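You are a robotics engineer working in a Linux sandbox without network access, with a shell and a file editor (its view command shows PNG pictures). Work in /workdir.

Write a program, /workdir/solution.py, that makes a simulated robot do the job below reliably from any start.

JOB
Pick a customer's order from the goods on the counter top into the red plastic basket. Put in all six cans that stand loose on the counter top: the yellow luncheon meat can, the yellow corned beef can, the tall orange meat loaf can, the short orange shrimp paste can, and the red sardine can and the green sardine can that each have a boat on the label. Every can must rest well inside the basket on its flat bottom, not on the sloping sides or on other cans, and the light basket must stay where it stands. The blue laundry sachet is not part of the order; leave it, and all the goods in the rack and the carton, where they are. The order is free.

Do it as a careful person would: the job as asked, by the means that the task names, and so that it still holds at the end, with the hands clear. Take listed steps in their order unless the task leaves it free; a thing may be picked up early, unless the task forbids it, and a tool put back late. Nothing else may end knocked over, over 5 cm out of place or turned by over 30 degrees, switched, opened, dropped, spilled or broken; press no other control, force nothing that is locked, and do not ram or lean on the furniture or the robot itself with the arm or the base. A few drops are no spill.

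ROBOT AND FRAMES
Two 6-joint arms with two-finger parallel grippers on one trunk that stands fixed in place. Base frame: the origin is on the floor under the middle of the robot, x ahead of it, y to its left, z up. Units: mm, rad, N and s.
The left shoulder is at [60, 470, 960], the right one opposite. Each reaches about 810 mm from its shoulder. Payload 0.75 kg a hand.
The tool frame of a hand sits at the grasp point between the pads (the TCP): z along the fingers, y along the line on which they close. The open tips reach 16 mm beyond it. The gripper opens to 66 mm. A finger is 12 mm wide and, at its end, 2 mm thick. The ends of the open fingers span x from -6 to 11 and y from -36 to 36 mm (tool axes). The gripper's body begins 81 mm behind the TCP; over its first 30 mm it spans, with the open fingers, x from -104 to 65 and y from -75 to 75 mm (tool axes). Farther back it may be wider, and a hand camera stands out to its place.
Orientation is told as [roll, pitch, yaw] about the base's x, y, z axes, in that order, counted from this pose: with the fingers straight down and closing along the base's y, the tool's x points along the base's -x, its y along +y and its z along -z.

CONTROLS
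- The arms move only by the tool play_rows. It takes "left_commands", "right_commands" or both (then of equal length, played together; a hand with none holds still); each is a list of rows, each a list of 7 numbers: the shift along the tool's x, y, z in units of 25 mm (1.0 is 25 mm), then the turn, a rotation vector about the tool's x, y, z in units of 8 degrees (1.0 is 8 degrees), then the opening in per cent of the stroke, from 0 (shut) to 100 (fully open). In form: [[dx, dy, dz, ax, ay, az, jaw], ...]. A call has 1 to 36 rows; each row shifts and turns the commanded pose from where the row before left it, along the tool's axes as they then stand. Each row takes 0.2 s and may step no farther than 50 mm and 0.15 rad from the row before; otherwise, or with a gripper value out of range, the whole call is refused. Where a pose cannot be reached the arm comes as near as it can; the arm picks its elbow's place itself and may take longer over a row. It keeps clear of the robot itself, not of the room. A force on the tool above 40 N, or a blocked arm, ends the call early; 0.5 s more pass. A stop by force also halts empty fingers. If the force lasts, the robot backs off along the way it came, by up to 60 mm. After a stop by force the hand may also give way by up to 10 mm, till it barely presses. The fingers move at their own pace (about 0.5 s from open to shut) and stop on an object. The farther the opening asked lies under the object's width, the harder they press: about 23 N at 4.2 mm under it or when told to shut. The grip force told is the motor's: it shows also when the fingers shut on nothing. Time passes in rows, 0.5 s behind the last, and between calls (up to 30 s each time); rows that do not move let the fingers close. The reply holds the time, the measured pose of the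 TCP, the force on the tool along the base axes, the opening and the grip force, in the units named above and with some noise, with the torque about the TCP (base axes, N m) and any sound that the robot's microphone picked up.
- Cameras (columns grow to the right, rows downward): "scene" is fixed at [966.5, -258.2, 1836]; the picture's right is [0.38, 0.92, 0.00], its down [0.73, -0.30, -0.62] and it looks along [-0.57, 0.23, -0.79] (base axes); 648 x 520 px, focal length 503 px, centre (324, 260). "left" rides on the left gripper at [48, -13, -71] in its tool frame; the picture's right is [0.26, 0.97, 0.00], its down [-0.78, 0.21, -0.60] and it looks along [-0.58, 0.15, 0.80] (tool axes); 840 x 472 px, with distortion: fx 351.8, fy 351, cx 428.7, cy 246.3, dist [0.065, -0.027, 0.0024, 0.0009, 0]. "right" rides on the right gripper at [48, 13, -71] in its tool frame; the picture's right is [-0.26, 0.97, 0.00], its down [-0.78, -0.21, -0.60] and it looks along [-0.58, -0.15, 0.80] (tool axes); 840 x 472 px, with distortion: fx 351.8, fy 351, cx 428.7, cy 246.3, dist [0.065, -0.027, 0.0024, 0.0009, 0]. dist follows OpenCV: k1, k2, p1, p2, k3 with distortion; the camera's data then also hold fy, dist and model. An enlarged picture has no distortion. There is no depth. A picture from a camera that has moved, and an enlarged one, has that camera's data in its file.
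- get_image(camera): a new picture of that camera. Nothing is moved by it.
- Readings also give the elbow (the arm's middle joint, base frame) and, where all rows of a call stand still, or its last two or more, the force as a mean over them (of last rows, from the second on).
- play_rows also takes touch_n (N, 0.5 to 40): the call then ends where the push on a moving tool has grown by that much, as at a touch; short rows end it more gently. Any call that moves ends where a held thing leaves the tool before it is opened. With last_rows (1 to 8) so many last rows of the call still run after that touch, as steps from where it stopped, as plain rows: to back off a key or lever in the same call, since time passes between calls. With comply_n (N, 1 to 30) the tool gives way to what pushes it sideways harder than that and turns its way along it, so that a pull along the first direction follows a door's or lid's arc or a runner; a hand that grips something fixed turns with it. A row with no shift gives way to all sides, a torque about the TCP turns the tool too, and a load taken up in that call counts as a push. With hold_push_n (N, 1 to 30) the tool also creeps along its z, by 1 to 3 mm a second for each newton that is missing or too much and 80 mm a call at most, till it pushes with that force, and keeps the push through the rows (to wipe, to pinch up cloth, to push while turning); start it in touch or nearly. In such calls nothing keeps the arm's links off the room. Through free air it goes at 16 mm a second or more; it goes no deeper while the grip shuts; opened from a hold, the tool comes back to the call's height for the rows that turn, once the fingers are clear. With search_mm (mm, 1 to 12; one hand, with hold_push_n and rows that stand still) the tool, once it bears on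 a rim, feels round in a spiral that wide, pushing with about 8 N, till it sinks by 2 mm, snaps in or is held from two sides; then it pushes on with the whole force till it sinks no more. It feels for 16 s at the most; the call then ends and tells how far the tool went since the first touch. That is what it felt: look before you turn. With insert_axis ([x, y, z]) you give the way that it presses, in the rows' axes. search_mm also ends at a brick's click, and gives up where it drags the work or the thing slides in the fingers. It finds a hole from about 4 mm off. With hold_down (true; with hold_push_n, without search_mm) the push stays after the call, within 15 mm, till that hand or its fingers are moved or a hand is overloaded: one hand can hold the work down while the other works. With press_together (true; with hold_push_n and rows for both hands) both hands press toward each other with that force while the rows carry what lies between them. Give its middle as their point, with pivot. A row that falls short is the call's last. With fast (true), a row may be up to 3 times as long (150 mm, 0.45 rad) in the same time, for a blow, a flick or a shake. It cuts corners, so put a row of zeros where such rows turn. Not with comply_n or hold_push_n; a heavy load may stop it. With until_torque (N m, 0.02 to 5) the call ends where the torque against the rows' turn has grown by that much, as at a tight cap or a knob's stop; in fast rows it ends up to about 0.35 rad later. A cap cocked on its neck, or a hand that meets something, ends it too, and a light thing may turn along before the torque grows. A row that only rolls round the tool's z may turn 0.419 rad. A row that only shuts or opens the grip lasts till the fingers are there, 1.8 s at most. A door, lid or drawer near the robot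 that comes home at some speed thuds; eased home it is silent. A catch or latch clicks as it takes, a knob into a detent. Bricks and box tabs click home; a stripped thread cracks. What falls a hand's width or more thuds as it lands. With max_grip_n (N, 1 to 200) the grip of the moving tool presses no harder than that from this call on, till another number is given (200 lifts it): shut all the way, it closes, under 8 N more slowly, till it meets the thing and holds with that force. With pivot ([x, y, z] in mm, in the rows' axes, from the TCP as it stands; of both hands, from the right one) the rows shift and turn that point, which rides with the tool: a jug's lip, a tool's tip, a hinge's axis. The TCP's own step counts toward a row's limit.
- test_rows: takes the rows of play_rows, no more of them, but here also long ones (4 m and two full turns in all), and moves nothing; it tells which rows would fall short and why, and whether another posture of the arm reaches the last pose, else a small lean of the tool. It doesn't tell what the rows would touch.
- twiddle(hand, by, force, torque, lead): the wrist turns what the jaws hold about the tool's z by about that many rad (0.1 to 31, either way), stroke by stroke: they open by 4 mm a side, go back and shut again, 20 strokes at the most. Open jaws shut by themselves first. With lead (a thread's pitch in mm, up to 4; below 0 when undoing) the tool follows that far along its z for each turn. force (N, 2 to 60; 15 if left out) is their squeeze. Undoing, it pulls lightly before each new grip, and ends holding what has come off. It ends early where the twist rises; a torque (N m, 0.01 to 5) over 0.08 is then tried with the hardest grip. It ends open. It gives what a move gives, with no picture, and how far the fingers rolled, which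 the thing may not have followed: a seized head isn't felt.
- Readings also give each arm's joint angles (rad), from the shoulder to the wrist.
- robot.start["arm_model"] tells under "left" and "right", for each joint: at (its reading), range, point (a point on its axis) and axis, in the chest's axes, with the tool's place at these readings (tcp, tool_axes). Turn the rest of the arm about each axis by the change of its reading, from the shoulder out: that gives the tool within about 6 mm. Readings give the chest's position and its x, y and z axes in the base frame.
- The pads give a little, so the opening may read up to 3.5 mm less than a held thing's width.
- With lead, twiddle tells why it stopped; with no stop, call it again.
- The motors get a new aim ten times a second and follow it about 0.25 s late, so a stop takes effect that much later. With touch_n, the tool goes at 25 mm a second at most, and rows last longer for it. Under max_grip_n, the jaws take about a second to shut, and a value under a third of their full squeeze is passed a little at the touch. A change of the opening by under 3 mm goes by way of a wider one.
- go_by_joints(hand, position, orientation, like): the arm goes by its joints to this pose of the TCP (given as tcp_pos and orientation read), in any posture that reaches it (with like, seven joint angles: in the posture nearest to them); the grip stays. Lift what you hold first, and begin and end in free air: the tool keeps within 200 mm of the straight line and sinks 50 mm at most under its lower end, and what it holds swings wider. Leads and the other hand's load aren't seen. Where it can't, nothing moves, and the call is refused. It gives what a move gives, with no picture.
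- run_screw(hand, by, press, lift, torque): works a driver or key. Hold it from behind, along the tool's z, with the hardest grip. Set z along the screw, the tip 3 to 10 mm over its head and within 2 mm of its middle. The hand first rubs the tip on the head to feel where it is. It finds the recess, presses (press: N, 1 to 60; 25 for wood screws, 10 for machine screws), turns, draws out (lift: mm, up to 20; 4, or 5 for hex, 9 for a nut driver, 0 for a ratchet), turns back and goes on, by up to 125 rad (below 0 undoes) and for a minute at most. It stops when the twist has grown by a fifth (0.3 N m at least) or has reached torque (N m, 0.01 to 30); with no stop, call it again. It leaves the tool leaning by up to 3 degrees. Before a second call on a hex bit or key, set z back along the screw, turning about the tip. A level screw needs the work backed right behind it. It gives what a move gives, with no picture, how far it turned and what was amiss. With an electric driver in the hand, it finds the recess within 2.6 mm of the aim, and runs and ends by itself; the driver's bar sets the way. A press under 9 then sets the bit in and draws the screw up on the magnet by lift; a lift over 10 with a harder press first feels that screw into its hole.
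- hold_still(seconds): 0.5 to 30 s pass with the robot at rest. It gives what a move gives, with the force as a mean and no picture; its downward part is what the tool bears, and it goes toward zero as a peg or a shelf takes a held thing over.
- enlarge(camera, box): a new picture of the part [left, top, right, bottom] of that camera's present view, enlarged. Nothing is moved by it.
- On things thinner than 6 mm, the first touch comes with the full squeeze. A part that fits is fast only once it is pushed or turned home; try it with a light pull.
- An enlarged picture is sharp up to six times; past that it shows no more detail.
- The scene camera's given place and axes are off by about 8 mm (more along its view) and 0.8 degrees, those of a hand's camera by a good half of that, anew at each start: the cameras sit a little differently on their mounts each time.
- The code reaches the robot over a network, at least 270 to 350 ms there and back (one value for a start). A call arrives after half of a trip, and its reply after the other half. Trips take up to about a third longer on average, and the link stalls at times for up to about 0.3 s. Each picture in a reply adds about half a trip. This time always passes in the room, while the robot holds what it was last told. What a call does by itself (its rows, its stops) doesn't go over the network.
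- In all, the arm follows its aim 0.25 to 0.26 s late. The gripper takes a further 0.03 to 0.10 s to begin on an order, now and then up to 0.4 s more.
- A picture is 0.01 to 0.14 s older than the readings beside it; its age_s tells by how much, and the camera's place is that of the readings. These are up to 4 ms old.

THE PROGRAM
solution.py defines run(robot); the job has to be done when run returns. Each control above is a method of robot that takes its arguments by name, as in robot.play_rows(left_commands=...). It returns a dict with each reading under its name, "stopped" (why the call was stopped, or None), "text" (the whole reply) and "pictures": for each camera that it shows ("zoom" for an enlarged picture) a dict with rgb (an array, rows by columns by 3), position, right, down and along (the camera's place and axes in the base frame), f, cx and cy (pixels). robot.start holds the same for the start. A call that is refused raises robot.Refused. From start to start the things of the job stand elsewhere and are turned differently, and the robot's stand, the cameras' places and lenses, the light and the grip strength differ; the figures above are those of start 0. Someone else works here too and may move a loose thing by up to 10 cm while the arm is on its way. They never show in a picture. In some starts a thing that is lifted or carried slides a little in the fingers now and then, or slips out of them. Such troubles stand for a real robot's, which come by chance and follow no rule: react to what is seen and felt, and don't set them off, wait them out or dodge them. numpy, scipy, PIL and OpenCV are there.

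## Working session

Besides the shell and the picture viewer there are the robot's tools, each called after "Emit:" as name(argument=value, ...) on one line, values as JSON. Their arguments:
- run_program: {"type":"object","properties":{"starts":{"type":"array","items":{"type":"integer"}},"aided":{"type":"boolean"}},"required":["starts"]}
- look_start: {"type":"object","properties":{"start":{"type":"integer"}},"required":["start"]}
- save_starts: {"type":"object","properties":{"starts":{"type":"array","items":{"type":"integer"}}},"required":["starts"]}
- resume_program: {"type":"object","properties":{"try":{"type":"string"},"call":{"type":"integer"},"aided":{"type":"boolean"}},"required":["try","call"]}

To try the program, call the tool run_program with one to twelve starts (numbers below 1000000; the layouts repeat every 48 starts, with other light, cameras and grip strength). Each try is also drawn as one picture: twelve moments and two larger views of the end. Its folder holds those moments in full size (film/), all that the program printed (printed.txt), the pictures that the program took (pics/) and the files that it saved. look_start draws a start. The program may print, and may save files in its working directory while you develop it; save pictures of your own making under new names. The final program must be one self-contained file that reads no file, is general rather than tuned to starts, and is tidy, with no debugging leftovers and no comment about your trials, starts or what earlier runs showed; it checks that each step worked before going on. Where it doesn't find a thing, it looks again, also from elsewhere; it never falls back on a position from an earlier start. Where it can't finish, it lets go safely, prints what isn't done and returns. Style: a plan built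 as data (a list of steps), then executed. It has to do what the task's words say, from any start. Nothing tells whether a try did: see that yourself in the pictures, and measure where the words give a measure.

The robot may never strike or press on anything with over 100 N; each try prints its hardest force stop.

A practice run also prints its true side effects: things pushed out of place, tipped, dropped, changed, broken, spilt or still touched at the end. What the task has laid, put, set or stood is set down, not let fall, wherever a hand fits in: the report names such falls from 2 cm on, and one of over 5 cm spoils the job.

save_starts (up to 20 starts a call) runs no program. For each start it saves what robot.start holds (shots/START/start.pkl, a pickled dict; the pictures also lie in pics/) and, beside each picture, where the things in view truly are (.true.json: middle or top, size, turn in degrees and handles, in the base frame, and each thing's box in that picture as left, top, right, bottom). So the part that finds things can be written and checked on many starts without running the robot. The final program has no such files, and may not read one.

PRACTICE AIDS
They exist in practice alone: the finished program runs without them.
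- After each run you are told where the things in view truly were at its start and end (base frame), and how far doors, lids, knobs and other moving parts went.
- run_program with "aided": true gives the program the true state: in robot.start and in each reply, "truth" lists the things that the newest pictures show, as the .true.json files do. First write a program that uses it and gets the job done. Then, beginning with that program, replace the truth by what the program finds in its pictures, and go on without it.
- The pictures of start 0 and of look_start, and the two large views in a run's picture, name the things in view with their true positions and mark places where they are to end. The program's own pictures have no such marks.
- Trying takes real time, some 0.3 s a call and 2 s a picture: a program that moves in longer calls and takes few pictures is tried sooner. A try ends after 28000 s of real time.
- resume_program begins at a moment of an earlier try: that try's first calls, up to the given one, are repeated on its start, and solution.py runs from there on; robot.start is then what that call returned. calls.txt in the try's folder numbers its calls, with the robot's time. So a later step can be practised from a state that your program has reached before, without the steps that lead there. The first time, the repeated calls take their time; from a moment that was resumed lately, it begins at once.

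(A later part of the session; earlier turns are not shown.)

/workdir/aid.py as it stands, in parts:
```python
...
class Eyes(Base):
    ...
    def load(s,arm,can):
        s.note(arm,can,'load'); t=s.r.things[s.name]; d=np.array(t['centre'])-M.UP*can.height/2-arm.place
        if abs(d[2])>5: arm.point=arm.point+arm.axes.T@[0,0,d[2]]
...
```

Emit:
run_program(starts=[0,1,4,5,6,8,11,12,13,16,17,19], aided=true)

```text
start 0: the program ran to its end; ended at 368 s after 238 calls; force stops 1, the hardest at 40 N; side effects: none; picture: runs/015_start0/film.png
truly, at the start (base frame, mm): shrimp paste can middle [581.0, -216.0, 947.0], turned -178.0 degrees; plastic basket middle [489.0, 59.0, 963.0], turned -99.0 degrees; luncheon meat can middle [480.0, 264.0, 964.0], turned -73.0 degrees; boat-label sardine can middle [411.0, -214.0, 964.0], turned 5.0 degrees; boat-label sardine can middle [631.0, 334.0, 964.0], turned 29.0 degrees; corned beef can middle [444.0, 421.0, 964.0], turned 23.0 degrees; meat loaf can middle [417.0, -308.0, 964.0], turned -47.0 degrees; red basket handle middle [425.0, 69.0, 1010.0], turned to -0.0 degrees (shut 0.0, open 180.0)
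truly, at the end (base frame, mm): shrimp paste can middle [509.0, -23.0, 950.0], turned 95.0 degrees; plastic basket middle [489.0, 59.0, 963.0], turned -99.0 degrees; luncheon meat can middle [462.0, 63.0, 967.0], turned -64.0 degrees; boat-label sardine can middle [447.0, 1.0, 967.0], turned -4.0 degrees; boat-label sardine can middle [537.0, 100.0, 967.0], turned 28.0 degrees; corned beef can middle [478.0, 130.0, 967.0], turned -23.0 degrees; meat loaf can middle [529.0, 41.0, 967.0], turned -45.0 degrees; red basket handle middle [426.0, 69.0, 1010.0], turned to -0.0 degrees (shut 0.0, open 180.0)
truly, parts that move: red basket handle turns from 0 (shut) to 180 (open) degrees: -0 at the start, -0 to -0 on the way, -0 at the end; sardine carton right flap turns from 0 (shut) to 194 (open) degrees: 186 at the start, 186 to 186 on the way, 186 at the end; cloth drawer slides from 0 (shut) to 280 (open) mm: 0 at the start, 0 to 0 on the way, 0 at the end; sardine carton front flap turns from 0 (shut) to 252 (open) degrees: 248 at the start, 248 to 248 on the way, 248 at the end; sardine carton left flap turns from 0 (shut) to 194 (open) degrees: 186 at the start, 186 to 186 on the way, 186 at the end

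start 1: the program ran to its end; ended at 371 s after 252 calls; force stops 0; side effects: luncheon top b4 is still touched; picture: runs/015_start1/film.png
truly, at the start (base frame, mm): shrimp paste can middle [534.0, -102.0, 947.0], turned 40.0 degrees; plastic basket middle [495.0, 205.0, 963.0], turned 174.0 degrees; luncheon meat can middle [360.0, 474.0, 964.0], turned 86.0 degrees; boat-label sardine can middle [473.0, -15.0, 964.0], turned -170.0 degrees; boat-label sardine can middle [526.0, 460.0, 964.0], turned -115.0 degrees; corned beef can middle [554.0, 605.0, 964.0], turned 13.0 degrees; meat loaf can middle [380.0, -60.0, 964.0], turned -172.0 degrees; red basket handle middle [502.0, 269.0, 1010.0], turned to -0.0 degrees (shut 0.0, open 180.0); card drawer middle [498.0, 482.0, 848.0], slid to 0.0 (shut 0.0, open 280.0)
truly, at the end (base frame, mm): shrimp paste can middle [543.0, 246.0, 950.0], turned 61.0 degrees; plastic basket middle [497.0, 205.0, 963.0], turned 174.0 degrees; boat-label sardine can middle [466.0, 162.0, 967.0], turned 159.0 degrees; boat-label sardine can middle [476.0, 246.0, 967.0], turned 167.0 degrees; corned beef can middle [525.0, 165.0, 967.0], turned -7.0 degrees; meat loaf can middle [583.0, 195.0, 967.0], turned -130.0 degrees; red basket handle middle [504.0, 269.0, 1010.0], turned to -0.0 degrees (shut 0.0, open 180.0)
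truly, parts that move: red basket handle turns from 0 (shut) to 180 (open) degrees: -0 at the start, -0 to -0 on the way, -0 at the end; card drawer slides from 0 (shut) to 280 (open) mm: 0 at the start, 0 to 0 on the way, 0 at the end; sardine carton front flap turns from 0 (shut) to 252 (open) degrees: 248 at the start, 248 to 248 on the way, 248 at the end; sardine carton right flap turns from 0 (shut) to 194 (open) degrees: 186 at the start, 186 to 186 on the way, 186 at the end; cloth drawer slides from 0 (shut) to 280 (open) mm: 0 at the start, 0 to 0 on the way, 0 at the end; sardine carton left flap turns from 0 (shut) to 194 (open) degrees: 186 at the start, 186 to 186 on the way, 186 at the end

start 4: the program ran to its end; ended at 370 s after 232 calls; force stops 2, the hardest at 40 N; side effects: none; picture: runs/015_start4/film.png
truly, at the start (base frame, mm): shrimp paste can middle [593.0, -280.0, 947.0], turned -19.0 degrees; plastic basket middle [499.0, 9.0, 963.0], turned 174.0 degrees; luncheon meat can middle [442.0, 262.0, 964.0], turned -108.0 degrees; boat-label sardine can middle [449.0, -185.0, 964.0], turned -135.0 degrees; boat-label sardine can middle [574.0, 198.0, 964.0], turned 57.0 degrees; corned beef can middle [526.0, 290.0, 964.0], turned -44.0 degrees; meat loaf can middle [502.0, -341.0, 964.0], turned 98.0 degrees; red basket handle middle [506.0, 73.0, 1010.0], turned to -0.0 degrees (shut 0.0, open 180.0)
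truly, at the end (base frame, mm): shrimp paste can middle [525.0, 65.0, 950.0], turned 71.0 degrees; plastic basket middle [499.0, 9.0, 963.0], turned 174.0 degrees; luncheon meat can middle [544.0, -26.0, 967.0], turned -98.0 degrees; boat-label sardine can middle [583.0, 37.0, 967.0], turned -145.0 degrees; boat-label sardine can middle [453.0, 57.0, 967.0], turned 17.0 degrees; corned beef can middle [491.0, 2.0, 967.0], turned -63.0 degrees; meat loaf can middle [425.0, -3.0, 967.0], turned 118.0 degrees
truly, parts that move: red basket handle turns from 0 (shut) to 180 (open) degrees: -0 at the start, -0 to -0 on the way, -0 at the end; sardine carton right flap turns from 0 (shut) to 194 (open) degrees: 186 at the start, 186 to 186 on the way, 186 at the end; sardine carton front flap turns from 0 (shut) to 252 (open) degrees: 248 at the start, 248 to 248 on the way, 248 at the end; cloth drawer slides from 0 (shut) to 280 (open) mm: 0 at the start, 0 to 0 on the way, 0 at the end; sardine carton left flap turns from 0 (shut) to 194 (open) degrees: 186 at the start, 186 to 186 on the way, 186 at the end

start 5: the program ran to its end; ended at 423 s after 274 calls; force stops 5, the hardest at 40 N; side effects: none; picture: runs/015_start5/film.png
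truly, at the start (base frame, mm): shrimp paste can middle [612.0, -204.0, 947.0], turned -17.0 degrees; plastic basket middle [504.0, 20.0, 963.0], turned -177.0 degrees; luncheon meat can middle [482.0, 204.0, 964.0], turned 82.0 degrees; boat-label sardine can middle [408.0, -220.0, 964.0], turned -67.0 degrees; boat-label sardine can middle [588.0, 202.0, 964.0], turned 76.0 degrees; corned beef can middle [469.0, 410.0, 964.0], turned 165.0 degrees; meat loaf can middle [479.0, -324.0, 964.0], turned 160.0 degrees; red basket handle middle [501.0, 84.0, 1010.0], turned to -0.0 degrees (shut 0.0, open 180.0)
truly, at the end (base frame, mm): shrimp paste can middle [551.0, 69.0, 950.0], turned 16.0 degrees; plastic basket middle [505.0, 20.0, 963.0], turned -177.0 degrees; luncheon meat can middle [589.0, 12.0, 967.0], turned 83.0 degrees; boat-label sardine can middle [528.0, 11.0, 967.0], turned -105.0 degrees; boat-label sardine can middle [483.0, 55.0, 967.0], turned 37.0 degrees; corned beef can middle [469.0, 410.0, 964.0], turned 165.0 degrees; meat loaf can middle [479.0, -324.0, 964.0], turned 160.0 degrees
truly, parts that move: red basket handle turns from 0 (shut) to 180 (open) degrees: -0 at the start, -0 to -0 on the way, -0 at the end; sardine carton right flap turns from 0 (shut) to 194 (open) degrees: 186 at the start, 186 to 186 on the way, 186 at the end; sardine carton front flap turns from 0 (shut) to 252 (open) degrees: 248 at the start, 248 to 248 on the way, 248 at the end; cloth drawer slides from 0 (shut) to 280 (open) mm: 0 at the start, 0 to 0 on the way, 0 at the end; card drawer slides from 0 (shut) to 280 (open) mm: 0 at the start, 0 to 0 on the way, 0 at the end

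start 6: the program ran to its end; ended at 470 s after 283 calls; force stops 0; side effects: none; picture: runs/015_start6/film.png
truly, at the start (base frame, mm): shrimp paste can middle [588.0, -57.0, 947.0], turned -84.0 degrees; plastic basket middle [425.0, 121.0, 963.0], turned -92.0 degrees; luncheon meat can middle [360.0, 431.0, 964.0], turned 5.0 degrees; boat-label sardine can middle [340.0, -196.0, 964.0], turned -24.0 degrees; boat-label sardine can middle [434.0, 332.0, 964.0], turned -160.0 degrees; corned beef can middle [403.0, 589.0, 964.0], turned -123.0 degrees; meat loaf can middle [526.0, -189.0, 964.0], turned -86.0 degrees; red basket handle middle [361.0, 124.0, 1010.0], turned to -0.0 degrees (shut 0.0, open 180.0); sardine carton front flap middle [593.0, 400.0, 983.0], turned to 248.0 degrees (shut 0.0, open 252.0); price card middle [630.0, -350.0, 920.0], turned -82.0 degrees; card drawer middle [448.0, 432.0, 848.0], slid to 0.0 (shut 0.0, open 280.0)
truly, at the end (base frame, mm): shrimp paste can middle [336.0, -73.0, 947.0], turned -122.0 degrees; plastic basket middle [425.0, 121.0, 963.0], turned -92.0 degrees; luncheon meat can middle [360.0, 431.0, 964.0], turned 5.0 degrees; boat-label sardine can middle [340.0, -196.0, 964.0], turned -24.0 degrees; boat-label sardine can middle [434.0, 332.0, 964.0], turned -160.0 degrees; corned beef can middle [403.0, 589.0, 964.0], turned -123.0 degrees; meat loaf can middle [526.0, -189.0, 964.0], turned -86.0 degrees; red basket handle middle [361.0, 124.0, 1010.0], turned to -0.0 degrees (shut 0.0, open 180.0)
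truly, parts that move: red basket handle turns from 0 (shut) to 180 (open) degrees: -0 at the start, -0 to -0 on the way, -0 at the end; sardine carton front flap turns from 0 (shut) to 252 (open) degrees: 248 at the start, 248 to 248 on the way, 248 at the end; card drawer slides from 0 (shut) to 280 (open) mm: 0 at the start, 0 to 0 on the way, 0 at the end; sardine carton right flap turns from 0 (shut) to 194 (open) degrees: 186 at the start, 186 to 186 on the way, 186 at the end; cloth drawer slides from 0 (shut) to 280 (open) mm: 0 at the start, 0 to 0 on the way, 0 at the end

start 8: the program ran to its end; ended at 316 s after 190 calls; force stops 0; side effects: none; picture: runs/015_start8/film.png
truly, at the start (base frame, mm): shrimp paste can middle [570.0, -339.0, 947.0], turned -28.0 degrees; plastic basket middle [443.0, -22.0, 963.0], turned 105.0 degrees; luncheon meat can middle [414.0, 205.0, 964.0], turned -17.0 degrees; boat-label sardine can middle [434.0, -260.0, 964.0], turned 148.0 degrees; boat-label sardine can middle [530.0, 323.0, 964.0], turned 28.0 degrees; corned beef can middle [383.0, 390.0, 964.0], turned 109.0 degrees; meat loaf can middle [486.0, -368.0, 964.0], turned -179.0 degrees; red basket handle middle [505.0, -5.0, 1010.0], turned to -0.0 degrees (shut 0.0, open 180.0)
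truly, at the end (base frame, mm): shrimp paste can middle [472.0, 40.0, 950.0], turned 1.0 degrees; plastic basket middle [446.0, -20.0, 963.0], turned 105.0 degrees; luncheon meat can middle [414.0, 58.0, 967.0], turned -27.0 degrees; boat-label sardine can middle [423.0, -80.0, 967.0], turned 147.0 degrees; boat-label sardine can middle [423.0, -9.0, 967.0], turned -22.0 degrees; corned beef can middle [499.0, -21.0, 967.0], turned 65.0 degrees; meat loaf can middle [485.0, -95.0, 967.0], turned 162.0 degrees
truly, parts that move: red basket handle turns from 0 (shut) to 180 (open) degrees: -0 at the start, -0 to -0 on the way, -0 at the end; cloth drawer slides from 0 (shut) to 280 (open) mm: 0 at the start, 0 to 0 on the way, 0 at the end; sardine carton right flap turns from 0 (shut) to 194 (open) degrees: 186 at the start, 186 to 186 on the way, 186 at the end; sardine carton front flap turns from 0 (shut) to 252 (open) degrees: 248 at the start, 248 to 248 on the way, 248 at the end; card drawer slides from 0 (shut) to 280 (open) mm: 0 at the start, 0 to 0 on the way, 0 at the end

start 11: the program ran to its end; ended at 414 s after 245 calls; force stops 2, the hardest at 40 N; side effects: none; picture: runs/015_start11/film.png
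truly, at the start (base frame, mm): shrimp paste can middle [540.0, -178.0, 947.0], turned 123.0 degrees; plastic basket middle [477.0, 187.0, 963.0], turned 5.0 degrees; luncheon meat can middle [391.0, 395.0, 964.0], turned -107.0 degrees; boat-label sardine can middle [432.0, -56.0, 964.0], turned -78.0 degrees; boat-label sardine can middle [485.0, 379.0, 964.0], turned -172.0 degrees; corned beef can middle [462.0, 594.0, 964.0], turned -121.0 degrees; meat loaf can middle [394.0, -183.0, 964.0], turned -132.0 degrees; red basket handle middle [482.0, 123.0, 1010.0], turned to -0.0 degrees (shut 0.0, open 180.0); sardine carton front flap middle [643.0, 400.0, 983.0], turned to 248.0 degrees (shut 0.0, open 252.0); card drawer middle [498.0, 432.0, 848.0], slid to 0.0 (shut 0.0, open 280.0)
truly, at the end (base frame, mm): shrimp paste can middle [516.0, 148.0, 950.0], turned 3.0 degrees; plastic basket middle [478.0, 186.0, 963.0], turned 5.0 degrees; luncheon meat can middle [442.0, 227.0, 967.0], turned -167.0 degrees; boat-label sardine can middle [569.0, 199.0, 967.0], turned -17.0 degrees; boat-label sardine can middle [512.0, 229.0, 967.0], turned -162.0 degrees; corned beef can middle [453.0, 142.0, 967.0], turned 169.0 degrees; meat loaf can middle [399.0, 181.0, 967.0], turned -32.0 degrees; red basket handle middle [483.0, 122.0, 1010.0], turned to -0.0 degrees (shut 0.0, open 180.0)
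truly, parts that move: red basket handle turns from 0 (shut) to 180 (open) degrees: -0 at the start, -0 to -0 on the way, -0 at the end; sardine carton front flap turns from 0 (shut) to 252 (open) degrees: 248 at the start, 248 to 248 on the way, 248 at the end; card drawer slides from 0 (shut) to 280 (open) mm: 0 at the start, 0 to 0 on the way, 0 at the end; sardine carton right flap turns from 0 (shut) to 194 (open) degrees: 186 at the start, 186 to 186 on the way, 186 at the end; cloth drawer slides from 0 (shut) to 280 (open) mm: 0 at the start, 0 to 0 on the way, 0 at the end; sardine carton left flap turns from 0 (shut) to 194 (open) degrees: 186 at the start, 186 to 186 on the way, 186 at the end

start 12: the program ran to its end; ended at 294 s after 179 calls; force stops 0; side effects: luncheon top b4 was dropped, not set down; luncheon meat can was let fall 7 cm into its place; picture: runs/015_start12/film.png
truly, at the start (base frame, mm): shrimp paste can middle [527.0, -331.0, 947.0], turned -120.0 degrees; plastic basket middle [445.0, 18.0, 963.0], turned -176.0 degrees; luncheon meat can middle [314.0, 329.0, 964.0], turned -12.0 degrees; boat-label sardine can middle [399.0, -233.0, 964.0], turned -162.0 degrees; boat-label sardine can middle [385.0, 188.0, 964.0], turned -72.0 degrees; corned beef can middle [531.0, 386.0, 964.0], turned 160.0 degrees; meat loaf can middle [323.0, -330.0, 964.0], turned 154.0 degrees; red basket handle middle [441.0, 82.0, 1010.0], turned to -0.0 degrees (shut 0.0, open 180.0); card drawer middle [448.0, 282.0, 848.0], slid to 0.0 (shut 0.0, open 280.0); sardine carton front flap middle [593.0, 250.0, 983.0], turned to 248.0 degrees (shut 0.0, open 252.0); cloth drawer middle [448.0, -291.0, 848.0], slid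 to 0.0 (shut 0.0, open 280.0); coin middle [600.0, 610.0, 921.0], turned -90.0 degrees; fish-label sardine can middle [648.0, 337.0, 968.0], turned -92.0 degrees; sardine carton left flap middle [705.0, 421.0, 1017.0], turned to 186.0 degrees (shut 0.0, open 194.0); coin middle [635.0, 585.0, 921.0], turned -20.0 degrees
truly, at the end (base frame, mm): shrimp paste can middle [490.0, 68.0, 950.0], turned -112.0 degrees; plastic basket middle [445.0, 18.0, 963.0], turned -176.0 degrees; luncheon meat can middle [338.0, 406.0, 947.0], turned -18.0 degrees; boat-label sardine can middle [403.0, -26.0, 967.0], turned -123.0 degrees; boat-label sardine can middle [531.0, 15.0, 967.0], turned -62.0 degrees; corned beef can middle [424.0, 52.0, 967.0], turned 100.0 degrees; meat loaf can middle [469.0, 0.0, 967.0], turned 136.0 degrees; red basket handle middle [441.0, 82.0, 1010.0], turned to -0.0 degrees (shut 0.0, open 180.0)
truly, parts that move: red basket handle turns from 0 (shut) to 180 (open) degrees: -0 at the start, -0 to -0 on the way, -0 at the end; card drawer slides from 0 (shut) to 280 (open) mm: 0 at the start, 0 to 0 on the way, 0 at the end; sardine carton front flap turns from 0 (shut) to 252 (open) degrees: 248 at the start, 248 to 248 on the way, 248 at the end; cloth drawer slides from 0 (shut) to 280 (open) mm: 0 at the start, 0 to 0 on the way, 0 at the end; sardine carton left flap turns from 0 (shut) to 194 (open) degrees: 186 at the start, 186 to 186 on the way, 186 at the end; sardine carton right flap turns from 0 (shut) to 194 (open) degrees: 186 at the start, 186 to 186 on the way, 186 at the end

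start 13: the program ran to its end; ended at 401 s after 264 calls; force stops 0; side effects: none; picture: runs/015_start13/film.png
truly, at the start (base frame, mm): shrimp paste can middle [645.0, -317.0, 947.0], turned 105.0 degrees; plastic basket middle [410.0, -57.0, 963.0], turned 31.0 degrees; luncheon meat can middle [483.0, 248.0, 964.0], turned 39.0 degrees; boat-label sardine can middle [355.0, -346.0, 964.0], turned 60.0 degrees; boat-label sardine can middle [564.0, 149.0, 964.0], turned 17.0 degrees; corned beef can middle [364.0, 297.0, 964.0], turned -110.0 degrees; meat loaf can middle [534.0, -345.0, 964.0], turned 54.0 degrees; sardine carton front flap middle [593.0, 350.0, 983.0], turned to 248.0 degrees (shut 0.0, open 252.0); card drawer middle [448.0, 382.0, 848.0], slid to 0.0 (shut 0.0, open 280.0); fish-label sardine can middle [648.0, 437.0, 968.0], turned -92.0 degrees; sardine carton left flap middle [705.0, 521.0, 1017.0], turned to 186.0 degrees (shut 0.0, open 194.0)
truly, at the end (base frame, mm): shrimp paste can middle [439.0, 7.0, 950.0], turned 135.0 degrees; plastic basket middle [410.0, -57.0, 963.0], turned 31.0 degrees; luncheon meat can middle [483.0, 248.0, 964.0], turned 39.0 degrees; boat-label sardine can middle [355.0, -346.0, 964.0], turned 60.0 degrees; boat-label sardine can middle [564.0, 149.0, 964.0], turned 17.0 degrees; corned beef can middle [489.0, -37.0, 967.0], turned -101.0 degrees; meat loaf can middle [534.0, -345.0, 964.0], turned 54.0 degrees; red basket handle middle [443.0, -112.0, 1010.0], turned to -0.0 degrees (shut 0.0, open 180.0)
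truly, parts that move: sardine carton front flap turns from 0 (shut) to 252 (open) degrees: 248 at the start, 248 to 248 on the way, 248 at the end; card drawer slides from 0 (shut) to 280 (open) mm: 0 at the start, 0 to 0 on the way, 0 at the end; sardine carton left flap turns from 0 (shut) to 194 (open) degrees: 186 at the start, 186 to 186 on the way, 186 at the end; red basket handle turns from 0 (shut) to 180 (open) degrees: -0 at the start, -0 to -0 on the way, -0 at the end; sardine carton right flap turns from 0 (shut) to 194 (open) degrees: 186 at the start, 186 to 186 on the way, 186 at the end; cloth drawer slides from 0 (shut) to 280 (open) mm: 0 at the start, 0 to 0 on the way, 0 at the end

start 16: the program ran to its end; ended at 425 s after 263 calls; force stops 0; side effects: none; picture: runs/015_start16/film.png
truly, at the start (base frame, mm): shrimp paste can middle [578.0, -425.0, 947.0], turned -94.0 degrees; plastic basket middle [454.0, -83.0, 963.0], turned 68.0 degrees; luncheon meat can middle [390.0, 153.0, 964.0], turned 136.0 degrees; boat-label sardine can middle [409.0, -294.0, 964.0], turned 4.0 degrees; boat-label sardine can middle [528.0, 259.0, 964.0], turned 85.0 degrees; corned beef can middle [505.0, 134.0, 964.0], turned 38.0 degrees; meat loaf can middle [487.0, -410.0, 964.0], turned 77.0 degrees; red basket handle middle [514.0, -107.0, 1010.0], turned to -0.0 degrees (shut 0.0, open 180.0); card drawer middle [498.0, 432.0, 848.0], slid to 0.0 (shut 0.0, open 280.0); sardine carton front flap middle [643.0, 400.0, 983.0], turned to 248.0 degrees (shut 0.0, open 252.0); cloth drawer middle [498.0, -141.0, 848.0], slid to 0.0 (shut 0.0, open 280.0)
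truly, at the end (base frame, mm): shrimp paste can middle [497.0, -12.0, 950.0], turned -116.0 degrees; plastic basket middle [454.0, -83.0, 963.0], turned 68.0 degrees; luncheon meat can middle [390.0, 153.0, 964.0], turned 136.0 degrees; boat-label sardine can middle [409.0, -294.0, 964.0], turned 4.0 degrees; boat-label sardine can middle [528.0, 259.0, 964.0], turned 85.0 degrees; corned beef can middle [505.0, 134.0, 964.0], turned 38.0 degrees; meat loaf can middle [487.0, -410.0, 964.0], turned 77.0 degrees
truly, parts that move: red basket handle turns from 0 (shut) to 180 (open) degrees: -0 at the start, -0 to -0 on the way, -0 at the end; card drawer slides from 0 (shut) to 280 (open) mm: 0 at the start, 0 to 0 on the way, 0 at the end; sardine carton front flap turns from 0 (shut) to 252 (open) degrees: 248 at the start, 248 to 248 on the way, 248 at the end; cloth drawer slides from 0 (shut) to 280 (open) mm: 0 at the start, 0 to 0 on the way, 0 at the end; sardine carton right flap turns from 0 (shut) to 194 (open) degrees: 186 at the start, 186 to 186 on the way, 186 at the end

start 17: the program ran to its end; ended at 428 s after 269 calls; force stops 0; side effects: none; picture: runs/015_start17/film.png
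truly, at the start (base frame, mm): shrimp paste can middle [613.0, -242.0, 947.0], turned 164.0 degrees; plastic basket middle [435.0, 22.0, 963.0], turned 96.0 degrees; luncheon meat can middle [411.0, 221.0, 964.0], turned 108.0 degrees; boat-label sardine can middle [374.0, -362.0, 964.0], turned -87.0 degrees; boat-label sardine can middle [635.0, 189.0, 964.0], turned 3.0 degrees; corned beef can middle [582.0, 278.0, 964.0], turned -69.0 degrees; meat loaf can middle [556.0, -387.0, 964.0], turned -46.0 degrees; card drawer middle [498.0, 482.0, 848.0], slid to 0.0 (shut 0.0, open 280.0); sardine carton front flap middle [643.0, 450.0, 983.0], turned to 248.0 degrees (shut 0.0, open 252.0)
truly, at the end (base frame, mm): shrimp paste can middle [488.0, 39.0, 950.0], turned -177.0 degrees; plastic basket middle [436.0, 23.0, 963.0], turned 96.0 degrees; luncheon meat can middle [392.0, 62.0, 967.0], turned 138.0 degrees; boat-label sardine can middle [412.0, -52.0, 967.0], turned -58.0 degrees; boat-label sardine can middle [475.0, -39.0, 967.0], turned -44.0 degrees; corned beef can middle [428.0, 12.0, 967.0], turned -77.0 degrees; meat loaf can middle [451.0, 99.0, 967.0], turned 35.0 degrees
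truly, parts that move: card drawer slides from 0 (shut) to 280 (open) mm: 0 at the start, 0 to 0 on the way, 0 at the end; sardine carton front flap turns from 0 (shut) to 252 (open) degrees: 248 at the start, 248 to 248 on the way, 248 at the end; red basket handle turns from 0 (shut) to 180 (open) degrees: -0 at the start, -0 to -0 on the way, -0 at the end; cloth drawer slides from 0 (shut) to 280 (open) mm: 0 at the start, 0 to 0 on the way, 0 at the end; sardine carton right flap turns from 0 (shut) to 194 (open) degrees: 186 at the start, 186 to 186 on the way, 186 at the end; sardine carton back flap turns from 0 (shut) to 196 (open) degrees: 192 at the start, 192 to 192 on the way, 192 at the end; sardine carton left flap turns from 0 (shut) to 194 (open) degrees: 186 at the start, 186 to 186 on the way, 186 at the end

start 19: the program ran to its end; ended at 552 s after 327 calls; force stops 4, the hardest at 40 N; side effects: none; picture: runs/015_start19/film.png
truly, at the start (base frame, mm): shrimp paste can middle [587.0, -253.0, 947.0], turned -134.0 degrees; plastic basket middle [511.0, 56.0, 963.0], turned 35.0 degrees; luncheon meat can middle [428.0, 290.0, 964.0], turned 70.0 degrees; boat-label sardine can middle [412.0, -185.0, 964.0], turned 6.0 degrees; boat-label sardine can middle [603.0, 367.0, 964.0], turned -146.0 degrees; corned beef can middle [488.0, 515.0, 964.0], turned 127.0 degrees; meat loaf can middle [417.0, -347.0, 964.0], turned 49.0 degrees; red basket handle middle [547.0, 3.0, 1010.0], turned to -0.0 degrees (shut 0.0, open 180.0)
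truly, at the end (base frame, mm): shrimp paste can middle [518.0, -15.0, 950.0], turned -137.0 degrees; plastic basket middle [519.0, 58.0, 963.0], turned 36.0 degrees; luncheon meat can middle [603.0, 106.0, 967.0], turned 98.0 degrees; boat-label sardine can middle [460.0, 11.0, 967.0], turned 5.0 degrees; boat-label sardine can middle [572.0, 44.0, 967.0], turned -162.0 degrees; corned beef can middle [555.0, 131.0, 999.0], turned 50.0 degrees; meat loaf can middle [520.0, 59.0, 950.0], turned -14.0 degrees
truly, parts that move: red basket handle turns from 0 (shut) to 180 (open) degrees: -0 at the start, -0 to 0.5 on the way, -0 at the end; sardine carton front flap turns from 0 (shut) to 252 (open) degrees: 248 at the start, 248 to 248 on the way, 248 at the end; sardine carton right flap turns from 0 (shut) to 194 (open) degrees: 186 at the start, 186 to 186 on the way, 186 at the end; card drawer slides from 0 (shut) to 280 (open) mm: 0 at the start, 0 to 0 on the way, 0 at the end; cloth drawer slides from 0 (shut) to 280 (open) mm: 0 at the start, 0 to 0 on the way, 0 at the end; sardine carton left flap turns from 0 (shut) to 194 (open) degrees: 186 at the start, 186 to 186 on the way, 186 at the end
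```

```bash
cd /workdir; for s in 0 1 4 5 6 8 11 12 13 16 17 19; do echo "== $s"; grep -E "TROUBLE|STOP|TIPPED|SOUND|CALIB" runs/015_start$s/notes.txt | cut -c1-170 | awk '{k=$1$2$3$4; if(c[k]++<2) print}' | head -12; done
```

```text
== 0
CALIB left [ 4.4 -2.5  5.6 -1.7 -0.7 -0.9] 1.182694434470386
CALIB right [-2.2  3.9  3.1  1.6  1.2 -1.9] 1.0560729662089974
   STOP 118 stopped in row 3 (right hand): the force on the tool passed its limit at 40 N (the readings are from after the stop); the commanded pose is now the measured o
   STOP 173 stopped in row 7 (left hand): the held thing left the tool; the commanded pose is now the measured one []
TROUBLE the can slipped out of the fingers
== 1
CALIB left [-1.6  2.7  2.2 -3.7  1.9 -0.4] 1.060547779018354
CALIB right [-1.1  3.4  2.7  0.8  0.2 -1.3] 2.284141652890919
   STOP 166 stopped in row 7 (left hand): the held thing left the tool; the commanded pose is now the measured one []
   SOUND 166 ['heard: thud']
TROUBLE the can slipped out of the fingers
TROUBLE moved by [   0.     0.  -779.8]
TROUBLE moved by [   0.     0.  -779.8]
== 4
CALIB left [ 0.4  4.8 -1.8  0.2  2.5  1. ] 1.628748781968049
CALIB right [-0.2  3.6  4.9  1.2 -0.7 -1.8] 1.065762919168665
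   STOP 61 stopped in row 6 (right hand): the force on the tool passed its limit at 40 N (the readings are from after the stop); the commanded pose is now the measured on
   STOP 63 stopped in row 1 (right hand): the force on the tool passed its limit at 40 N (the readings are from after the stop); the commanded pose is now the measured on
TROUBLE the fingers could not be set round the yellow can
TROUBLE the fingers could not be set round the yellow can
== 5
CALIB left [ 3.1 -0.5  0.6  1.4 -2.5 -0.4] 1.8604525288348057
CALIB right [-1.3  2.6  1.   0.7 -1.1 -0.4] 1.0470805490395412
   STOP 33 stopped in row 6 (right hand): the force on the tool passed its limit at 40 N (the readings are from after the stop); the commanded pose is now the measured on
   STOP 63 stopped in row 5 (left hand): the force on the tool passed its limit at 40 N (the readings are from after the stop); the commanded pose is now the measured one
   STOP 65 stopped in row 4 (left hand): the force on the tool passed its limit at 40 N (the readings are from after the stop); the commanded pose is now the measured one
   STOP 75 stopped in row 2 (left hand): the force on the tool passed its limit at 40 N (the readings are from after the stop); the commanded pose is now the measured one
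   STOP 126 stopped in row 4 (left hand): the force on the tool passed its limit at 40 N (the readings are from after the stop); the commanded pose is now the measured on
TROUBLE the fingers could not be set round the orange can
TROUBLE the fingers could not be set round the orange can
== 6
CALIB left [ 0.7  2.3  1.4 -0.   3.3  1.6] 1.300632199075431
CALIB right [ 0.6  2.2 -2.4 -1.7 -0.3 -1. ] 1.5282034739692365
TROUBLE the fingers could not be set round the short can
TROUBLE the fingers could not be set round the short can
== 8
CALIB left [ 1.4  1.5  2.2  0.9  2.3 -0.3] 1.0752305876003074
CALIB right [ 3.   1.3 -0.8 -2.6 -0.3 -0.2] 0.7794457135395538
== 11
CALIB left [ 0.1 -0.4  1.7  0.9  0.7  1.9] 0.7997492807230613
CALIB right [ 0.5  3.3  2.9 -1.  -2.2  2.8] 1.2274672826628914
   STOP 82 stopped in row 4 (left hand): the force on the tool passed its limit at 40 N (the readings are from after the stop); the commanded pose is now the measured one
   STOP 84 stopped in row 3 (left hand): the force on the tool passed its limit at 40 N (the readings are from after the stop); the commanded pose is now the measured one
== 12
CALIB left [-1.2 -1.2  0.2 -1.2  3.5 -0.4] 0.4799605670941244
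CALIB right [-0.2  2.6  1.  -0.4  6.4  0.8] 0.5299766798829699
   STOP 171 stopped in row 7 (left hand): the held thing left the tool; the commanded pose is now the measured one []
TROUBLE the can slipped out of the fingers
TIPPED {'name': 'luncheon meat can', 'centre': [338.0, 406.0, 947.0], 'size': [54.0, 54.0, 88.0], 'yaw': -18.0, 'tilt': 90, 'foot_top_z': [916.0, 978.0]}
== 13
CALIB left [-2.1 -3.5  3.4 -1.7 -0.6 -0.6] 1.9843640871966968
CALIB right [ 2.8  2.7  1.6 -0.7  0.3 -3.8] 1.5351062205908543
TROUBLE the fingers could not be set round the yellow can
TROUBLE the fingers could not be set round the yellow can
== 16
CALIB left [ 0.2 -9.2  2.3  1.7 -6.  -0.1] 1.1742019248539082
CALIB right [ 3.8 -5.8  2.3  0.8  4.  -3.8] 0.5377739488893049
TROUBLE the fingers could not be set round the yellow can
TROUBLE the fingers could not be set round the yellow can
== 17
CALIB left [ 3.7 -1.9  0.6  2.3 -3.  -0.3] 2.1615549140969037
CALIB right [ 1.2 -0.8 -3.9 -1.3 -0.  -2.1] 1.7520945873573588
TROUBLE the fingers could not be set round the red can
TROUBLE the fingers could not be set round the red can
== 19
CALIB left [ 2.2 -3.9 -1.1  2.   1.6 -2.7] 0.5594458276263993
CALIB right [ 4.1  1.   0.9 -4.4  1.4 -0.6] 1.1389044315859118
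   STOP 32 stopped in row 4 (left hand): the force on the tool passed its limit at 40 N (the readings are from after the stop); the commanded pose is now the measured one
TROUBLE the fingers could not be set round the short can
   STOP 88 stopped in row 5 (left hand): the force on the tool passed its limit at 40 N (the readings are from after the stop); the commanded pose is now the measured one
   STOP 90 stopped in row 4 (left hand): the force on the tool passed its limit at 40 N (the readings are from after the stop); the commanded pose is now the measured one
TROUBLE the fingers could not be set round the short can
TROUBLE the orange can landed on something
TIPPED {'name': 'meat loaf can', 'centre': [511.0, 68.0, 950.0], 'size': [54.0, 54.0, 88.0], 'yaw': -21.0, 'tilt': 90, 'foot_top_z': [912.0, 987.0]}
   STOP 261 stopped in row 3 (left hand): the force on the tool passed its limit at 40 N (the readings are from after the stop); the commanded pose is now the measured on
TIPPED {'name': 'meat loaf can', 'centre': [511.0, 68.0, 950.0], 'size': [54.0, 54.0, 88.0], 'yaw': -21.0, 'tilt': 90, 'foot_top_z': [912.0, 987.0]}
TROUBLE the yellow can landed on something
```

```bash
cd /workdir && for s in 6 13 16; do echo "== $s"; grep -B9 -m1 "could not be set" runs/015_start$s/notes.txt | cut -c1-170; done; for s in 0 1 12; do echo "== $s"; grep -B3 -A7 -m1 "left the tool" runs/015_start$s/notes.txt | cut -c1-220; done; cat showlog.py
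```

```text
== 6
   down 36 err [-0.3  1.2  5.8] true-read [ 1.4 -0.3  2.3] true-goal [3. 0.] footz 920 tilt 1 lean 0 w 52.7 F [-0.3  3.3  9.9] basket [425.0, 121.0]
   open 38 err [-0.8  0.   5.7] true-read [  2.7   1.  -37.8] true-goal [3. 0.] footz 920 tilt 0 lean 0 w 66.2 F [-0.7 -4.1 -0.9] basket [425.0, 121.0]
   left 41 err [-1.1 -1.  -1.5] true-read [   3.     2.  -144.3] true-goal [3. 0.] footz 920 tilt 0 lean 0 w 66.2 F [ 1.6  1.8 -7.8] basket [425.0, 121.0]
MOVE 43 t 99.9 shrimp paste can left [344. -80.] tilt 41 -> [467.  79.] True [0.009999999776482582, 0.05000000074505806]
   lid 45 [  85.2    2.6 -122.4] err [-2.8  0.4 -3.6]
   lid 48 [ -1.3   0.7 -31. ] err [-1.7 -0.7 -2.2]
   lid 50 [ -3.9  -0.1 -18.6] err [ 1.7 -4.6 31.4]
   lid 52 [ -1.8  -1.7 -19.7] err [ 4.1 -3.  37.7]
   lid 54 [ -1.4  -1.7 -19.5] err [ 6.2 -2.2 38.5]
TROUBLE the fingers could not be set round the short can
== 13
   down 64 err [-0.6 -1.  -0.3] true-read [-1.4 -3.4  1.6] true-goal [ 1. -4.] footz 923 tilt 1 lean 0 w 53.2 F [ 10.3 -22.   13. ] basket [410.0, -57.0]
   open 66 err [-0.4 -1.6 -0. ] true-read [ -1.9  -2.7 -71.5] true-goal [ 1. -4.] footz 923 tilt 0 lean 0 w 60.2 F [-3.4  6.6 -0.5] basket [410.0, -57.0]
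   left 70 err [  2.2  -3.3 -25.3] true-read [  -4.5   -1.  -149.8] true-goal [ 1. -4.] footz 923 tilt 0 lean 5 w 60.2 F [ 0.   0.1 -7.1] basket [410.0, -57.0]
MOVE 76 t 143.0 luncheon meat can left [483. 248.] tilt 47 -> [ 386. -120.] True [0.009999999776482582, 0.10999999940395355]
   lid 78 [ 79.1   3.3 -83.2] err [-0.9 -3.3 -9. ]
   lid 81 [ -0.4   1.1 -22.8] err [ -1.1  -2.5 -12.2]
   lid 83 [ 1.7 -1.  20.5] err [ -2.1  -0.8 -11.5]
   lid 85 [ 0.5 -0.1 21.2] err [ -2.5  -0.4 -12.2]
   lid 87 [-0.9 -0.3 20.2] err [ -1.6  -0.6 -11.2]
TROUBLE the fingers could not be set round the yellow can
== 16
CALIB left [ 0.2 -9.2  2.3  1.7 -6.  -0.1] 1.1742019248539082
CALIB right [ 3.8 -5.8  2.3  0.8  4.  -3.8] 0.5377739488893049
MOVE 18 t 39.1 luncheon meat can right [390. 153.] tilt 53 -> [ 478. -143.] True [0.03999999910593033, 0.12999999523162842]
   lid 20 [ 82.9  -0.9 -87.7] err [-2.6 -1.6 -4.6]
   lid 23 [ -0.1  -0.2 -33.2] err [-2.7  0.5 -1.8]
   lid 25 [ -1.9  -0.  -15.4] err [-1.5  2.  27.6]
   lid 27 [  1.4   0.2 -15.1] err [-2.2  0.8 34.1]
   lid 29 [ -2.7   0.4 -15. ] err [-0.2  2.6 34. ]
TROUBLE the fingers could not be set round the yellow can
== 0
   lid 166 [ 39.2   0.6 -94.7] err [-1.8 -0.3  2.4]
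   lid 169 [  0.1  -1.1 -30. ] err [-2.3  3.1  2.5]
   lid 171 [-0.8 -0.1 13.8] err [-1.5  3.1  2.8]
   STOP 173 stopped in row 7 (left hand): the held thing left the tool; the commanded pose is now the measured one []
TROUBLE the can slipped out of the fingers
   trouble 175 err [-0.4  0.1 -1.8] true-read [  -0.8    0.4 -105.6] true-goal [-32. 288.] footz 920 tilt 0 lean 0 w 0.1 F [-4.5 -0.8 -0.3] basket [489.0, 59.0]
MOVE 181 t 289.1 corned beef can left [445. 422.] tilt 10 -> [477. 134.] True [0.009999999776482582, 0.14000000059604645]
   lid 183 [ 36.3   0.5 -93.2] err [ 1.1 -0.7  0.9]
   lid 186 [  0.4  -0.5 -30.2] err [-0.2  2.  -0.1]
   lid 188 [-0.7  1.7 14. ] err [ 0.2  0.2 -0. ]
   load 191 err [-0.7  0.1  2.8] true-read [ 0.1 -0.2  0.5] true-goal [-33. 286.] footz 1038 tilt 1 lean 0 w 52.8 F [-14.6   2.5 -12.1] basket [489.0, 59.0]
== 1
   lid 159 [ 40.8   1.4 -90.8] err [-3.3 -1.4 -1.4]
   lid 162 [ -0.2   0.  -30. ] err [-2.5 -1.   1.7]
   lid 164 [-1.1 -0.8 13.9] err [-1.4 -0.2  1.9]
   STOP 166 stopped in row 7 (left hand): the held thing left the tool; the commanded pose is now the measured one []
   SOUND 166 ['heard: thud']
TROUBLE the can slipped out of the fingers
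   trouble 168 err [-0.   0.  -0.1] true-read [-298.9 -371.3 -895.4] true-goal [-411. -146.] footz 140 tilt 0 lean 0 w 0.0 F [-0.2  0.2  4. ] basket [497.0, 205.0]
MOVE 174 t 284.9 red left [526. 460.] tilt 10 -> [473. 250.] True [0.009999999776482582, 0.07999999821186066]
   lid 176 [ 36.5   3.3 -91.8] err [ 1.  -3.3 -0.5]
   lid 179 [  0.1  -0.8 -31.2] err [ 0.  -0.1 -0.1]
   lid 181 [ 0.3 -0.4 13.4] err [-0.3  0.3  0.6]
== 12
   lid 164 [ 39.1  -0.7 -93.5] err [-1.1  1.5  1.3]
   lid 167 [ -0.5  -0.5 -30.7] err [0.2 1.7 2. ]
   lid 169 [ 0.1  0.9 14.2] err [-0.3  1.   1.8]
   STOP 171 stopped in row 7 (left hand): the held thing left the tool; the commanded pose is now the measured one []
TROUBLE the can slipped out of the fingers
   trouble 173 err [ 0.   0.  -0.1] true-read [  23.6   78.1 -133. ] true-goal [-23. 379.] footz 916 tilt 90 lean 0 w 0.1 F [ 0.3 -0.2  4.5] basket [445.0, 18.0]
TIPPED {'name': 'luncheon meat can', 'centre': [338.0, 406.0, 947.0], 'size': [54.0, 54.0, 88.0], 'yaw': -18.0, 'tilt': 90, 'foot_top_z': [916.0, 978.0]}
import sys,pickle,numpy as np
np.set_printoptions(suppress=True,precision=1,linewidth=200)
L=pickle.load(open(sys.argv[1]+'/log.pkl','rb')); a,b=int(sys.argv[2]),int(sys.argv[3]); name=sys.argv[4] if len(sys.argv)>4 else None
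for e in L:
    if a<=e['n']<=b:
        if e['call']=='play_rows':
            h='left' if 'left_commands' in e['args'] else 'right'; r=e['reply']; rows=np.array(e['args'][h+'_commands'])
            print(e['n'],r['time'],h[0],len(rows),'rows',(rows[:,:3].sum(0)*25),'jaw %.0f'%rows[-1,6],{k:v for k,v in e['args'].items() if 'comm' not in k} or '',r[h+'_tcp_pos'],np.degrees(r[h+'_orientation']),'F',r[h+'_contact_force'],r[h+'_grip_width'],(r['stopped'] or '')[:90])
        else:
            t=e['things'].get(name); print(e['n'],e['call'],e['tag'],t and (t['centre'],t['tilt']))
```

```bash
cd /workdir && python3 showlog.py runs/015_start6 44 55; python3 showlog.py runs/015_start16 19 30;  python3 showlog.py runs/015_start13 57 88; python3 - <<'E'
import pickle
L=pickle.load(open('/workdir/runs/015_start6/log.pkl','rb'))
print([e for e in L if e['n']==49][0]['reply'])
E
```

```text
44 103.1 l 12 rows [-321.6   13.2  149.5] jaw 100  [271.9, -39.6, 1096.4] [  3.5 -36.1 -32.9] F [-4.5, 21.8, -11.0] 66.1 
45 get_image lid20 shrimp paste can None
46 105.7 l 6 rows [-19.1  -1.6 107.5] jaw 100  [344.5, -79.4, 1025.8] [  4.2 -42.6 -33.2] F [-8.5, 22.3, -5.6] 66.1 
47 107.2 l 3 rows [18.3  0.8 20.5] jaw 100  [347.8, -81.3, 1005.0] [  4.1 -42.9 -33. ] F [0.6, -5.8, 7.1] 66.1 
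48 get_image lid10 shrimp paste can None
49 109.8 l 6 rows [31.9 -1.5 31.8] jaw 100  [350.4, -83.9, 993.6] [  0.  -46.7 -29.7] F [5.7, -18.3, 24.9] 66.1 
50 get_image lid10 shrimp paste can None
51 111.3 l 1 rows [-11.1   1.2 -17.9] jaw 100  [349.4, -80.4, 993.7] [ -0.3 -46.7 -29.3] F [8.8, -21.3, 14.7] 66.1 
52 get_image lid10 shrimp paste can None
53 112.9 l 1 rows [ 2.7 -1.8  0.3] jaw 100  [349.1, -80.2, 993.5] [ -0.8 -47.  -28.7] F [9.8, -20.4, 15.3] 66.1 
54 get_image lid10 shrimp paste can None
55 get_image trouble shrimp paste can None
19 62.8 r 15 rows [-393.7 -101.9  161.8] jaw 100  [336.0, 90.1, 1095.4] [ -0.1 -35.9  50.5] F [-11.5, -22.8, -10.2] 66.0 
20 get_image lid20 luncheon meat can None
21 65.1 r 5 rows [-33.8  -0.1  81.5] jaw 100  [387.4, 153.3, 1057.2] [ -0.3 -52.1  50.6] F [-10.9, -25.8, -7.2] 66.0 
22 66.5 r 3 rows [-4.  -3.8 -8.7] jaw 100  [389.9, 153.2, 1041.0] [ -0.1 -52.7  50.2] F [14.0, 32.9, 5.8] 66.0 
23 get_image lid10 luncheon meat can None
24 69.0 r 6 rows [51.2  0.  39.5] jaw 100  [391.2, 154.5, 1023.1] [  2.8 -55.7  47.3] F [7.7, 20.3, 15.0] 66.0 
25 get_image lid10 luncheon meat can None
26 70.8 r 1 rows [-6.7 -0.3 -8.6] jaw 100  [389.3, 151.8, 1022.9] [  3.  -56.2  47.6] F [3.7, 7.2, 8.3] 66.0 
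27 get_image lid10 luncheon meat can None
28 72.3 r 1 rows [20.2  1.  20.4] jaw 100  [392.0, 154.8, 1022.8] [  3.5 -56.5  46.6] F [-8.2, -17.7, 9.2] 66.0 
29 get_image lid10 luncheon meat can None
30 get_image trouble luncheon meat can None
57 121.6 l 18 rows [-108.3 -284.6  164.4] jaw 0  [481.9, -30.6, 1102.9] [  0.3 -55.1  -9.4] F [-8.4, 17.7, -5.1] 53.0 
58 get_image load corned beef can None
59 123.3 l 2 rows [ 2.8 -1.8  5.8] jaw 0  [483.8, -33.5, 1096.0] [ -0.3 -55.1  -8.8] F [-16.3, 27.1, -10.8] 53.0 
60 125.0 l 4 rows [7.9 6.1 5.2] jaw 0  [488.2, -33.7, 1060.0] [  0.3 -50.6  -9.3] F [18.5, -34.7, 5.2] 53.0 
61 127.5 l 6 rows [37.8  0.4 31.4] jaw 0  [489.3, -35.0, 995.9] [  1.6 -49.7 -10.2] F [15.3, -30.6, 4.1] 53.0 
62 get_image load corned beef can None
63 129.7 l 4 rows [20.6  0.1 17.8] jaw 0  [490.8, -33.9, 994.5] [  0.4 -51.2  -9.3] F [10.3, -22.0, 13.0] 53.2 
64 get_image down corned beef can None
65 132.5 l 2 rows [0. 0. 0.] jaw 91  [490.9, -34.3, 994.8] [  0.4 -51.2  -9.4] F [-3.4, 6.6, -0.5] 60.2 
66 get_image open corned beef can None
67 134.7 l 4 rows [-38.1  -2.3 -28. ] jaw 91  [491.0, -36.4, 1039.1] [  2.7 -49.7 -11.4] F [-16.0, 28.9, -7.6] 60.2 
68 135.9 l 2 rows [-36.8   5.3 -33.7] jaw 91  [492.9, -36.6, 1054.5] [  3.6 -52.  -12.1] F [1.2, 0.2, -8.1] 60.2 
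69 137.0 l 1 rows [-12.4  -0.2  -8.4] jaw 91  [493.5, -36.0, 1073.1] [  2.5 -54.2 -11.1] F [0.0, 0.1, -7.1] 60.2 
70 get_image left corned beef can None
71 138.7 l 2 rows [-13.7   0.2  -8.8] jaw 91  [493.3, -36.9, 1091.1] [  4.1 -58.1 -12.4] F [0.7, 0.4, -6.4] 60.2 
72 143.0 l 17 rows [ 430.8  -57.8 -243.6] jaw 91  [89.5, 249.1, 1116.3] [ -0.4  -2.5 -81.9] F [2.1, -11.2, 6.3] 60.2 
73 enlarge survey None
74 enlarge survey None
75 enlarge survey None
76 enlarge survey None
77 151.0 l 12 rows [-154.3  309.7   69.3] jaw 100  [412.8, 284.7, 1091.0] [  1.8 -30.3 -30.4] F [-12.4, 5.3, -6.7] 65.9 
78 get_image lid20 luncheon meat can None
79 153.3 l 5 rows [-35.4  -1.3  81.8] jaw 100  [482.1, 246.7, 1050.0] [  1.9 -42.8 -30.5] F [2.5, 0.9, 7.7] 65.9 
80 154.8 l 3 rows [14.1  1.5 14.2] jaw 100  [482.8, 246.8, 1030.6] [  2.  -42.9 -30.7] F [1.2, -2.0, 7.8] 65.9 
81 get_image lid10 luncheon meat can None
82 157.1 l 5 rows [31.6  1.  30.7] jaw 100  [482.0, 249.7, 987.2] [  1.9 -42.9 -30.6] F [0.9, -2.2, 6.9] 65.9 
83 get_image lid10 luncheon meat can None
84 158.7 l 1 rows [-7.9 -0.8 -0.4] jaw 100  [482.6, 248.4, 986.5] [  1.5 -42.9 -30.4] F [-12.8, 6.2, -1.7] 65.9 
85 get_image lid10 luncheon meat can None
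86 160.3 l 1 rows [-0.4 -0.2  0.4] jaw 100  [483.9, 247.8, 987.5] [  1.5 -43.1 -30.3] F [-12.0, 7.1, -3.0] 65.9 
87 get_image lid10 luncheon meat can None
88 get_image trouble luncheon meat can None
{'stopped': None, 'time': 109.8, 'left_tcp_pos': [350.4, -83.9, 993.6], 'left_orientation': [0.0, -0.815, -0.518], 'left_contact_force': [5.7, -18.3, 24.9], 'left_moment': [-0.36, 0.45, 0.23], 'left_grip_width': 66.1, 'left_finger_force': 0.0, 'left_joint angles': [1.243, 0.576, 0.0, 1.157, -0.688, 0.866, 1.035], 'left_elbow': [130.4, 269.7, 1181.1], 'right_tcp_pos': [86.6, -257.8, 1120.4], 'right_orientation': [0.021, -0.129, 1.454], 'right_contact_force': [0.5, 7.5, 3.5], 'right_moment': [0.15, -0.1, -0.08], 'right_grip_width': 66.2, 'right_finger_force': 0.0, 'right_joint angles': [1.422, -0.541, 0.0, 1.874, 0.026, 1.681, -0.03], 'right_elbow': [47.6, -568.5, 1245.1], "left joints allow a turn about the tool's z of": [4.014, -1.92], 'chest position': [-0.1, 0.3, 960.1], 'chest axes': [[1.0, 0.0, 0.0002], [0.0, 1.0, -0.0001], [-0.0002, 0.0001, 1.0]]}
```

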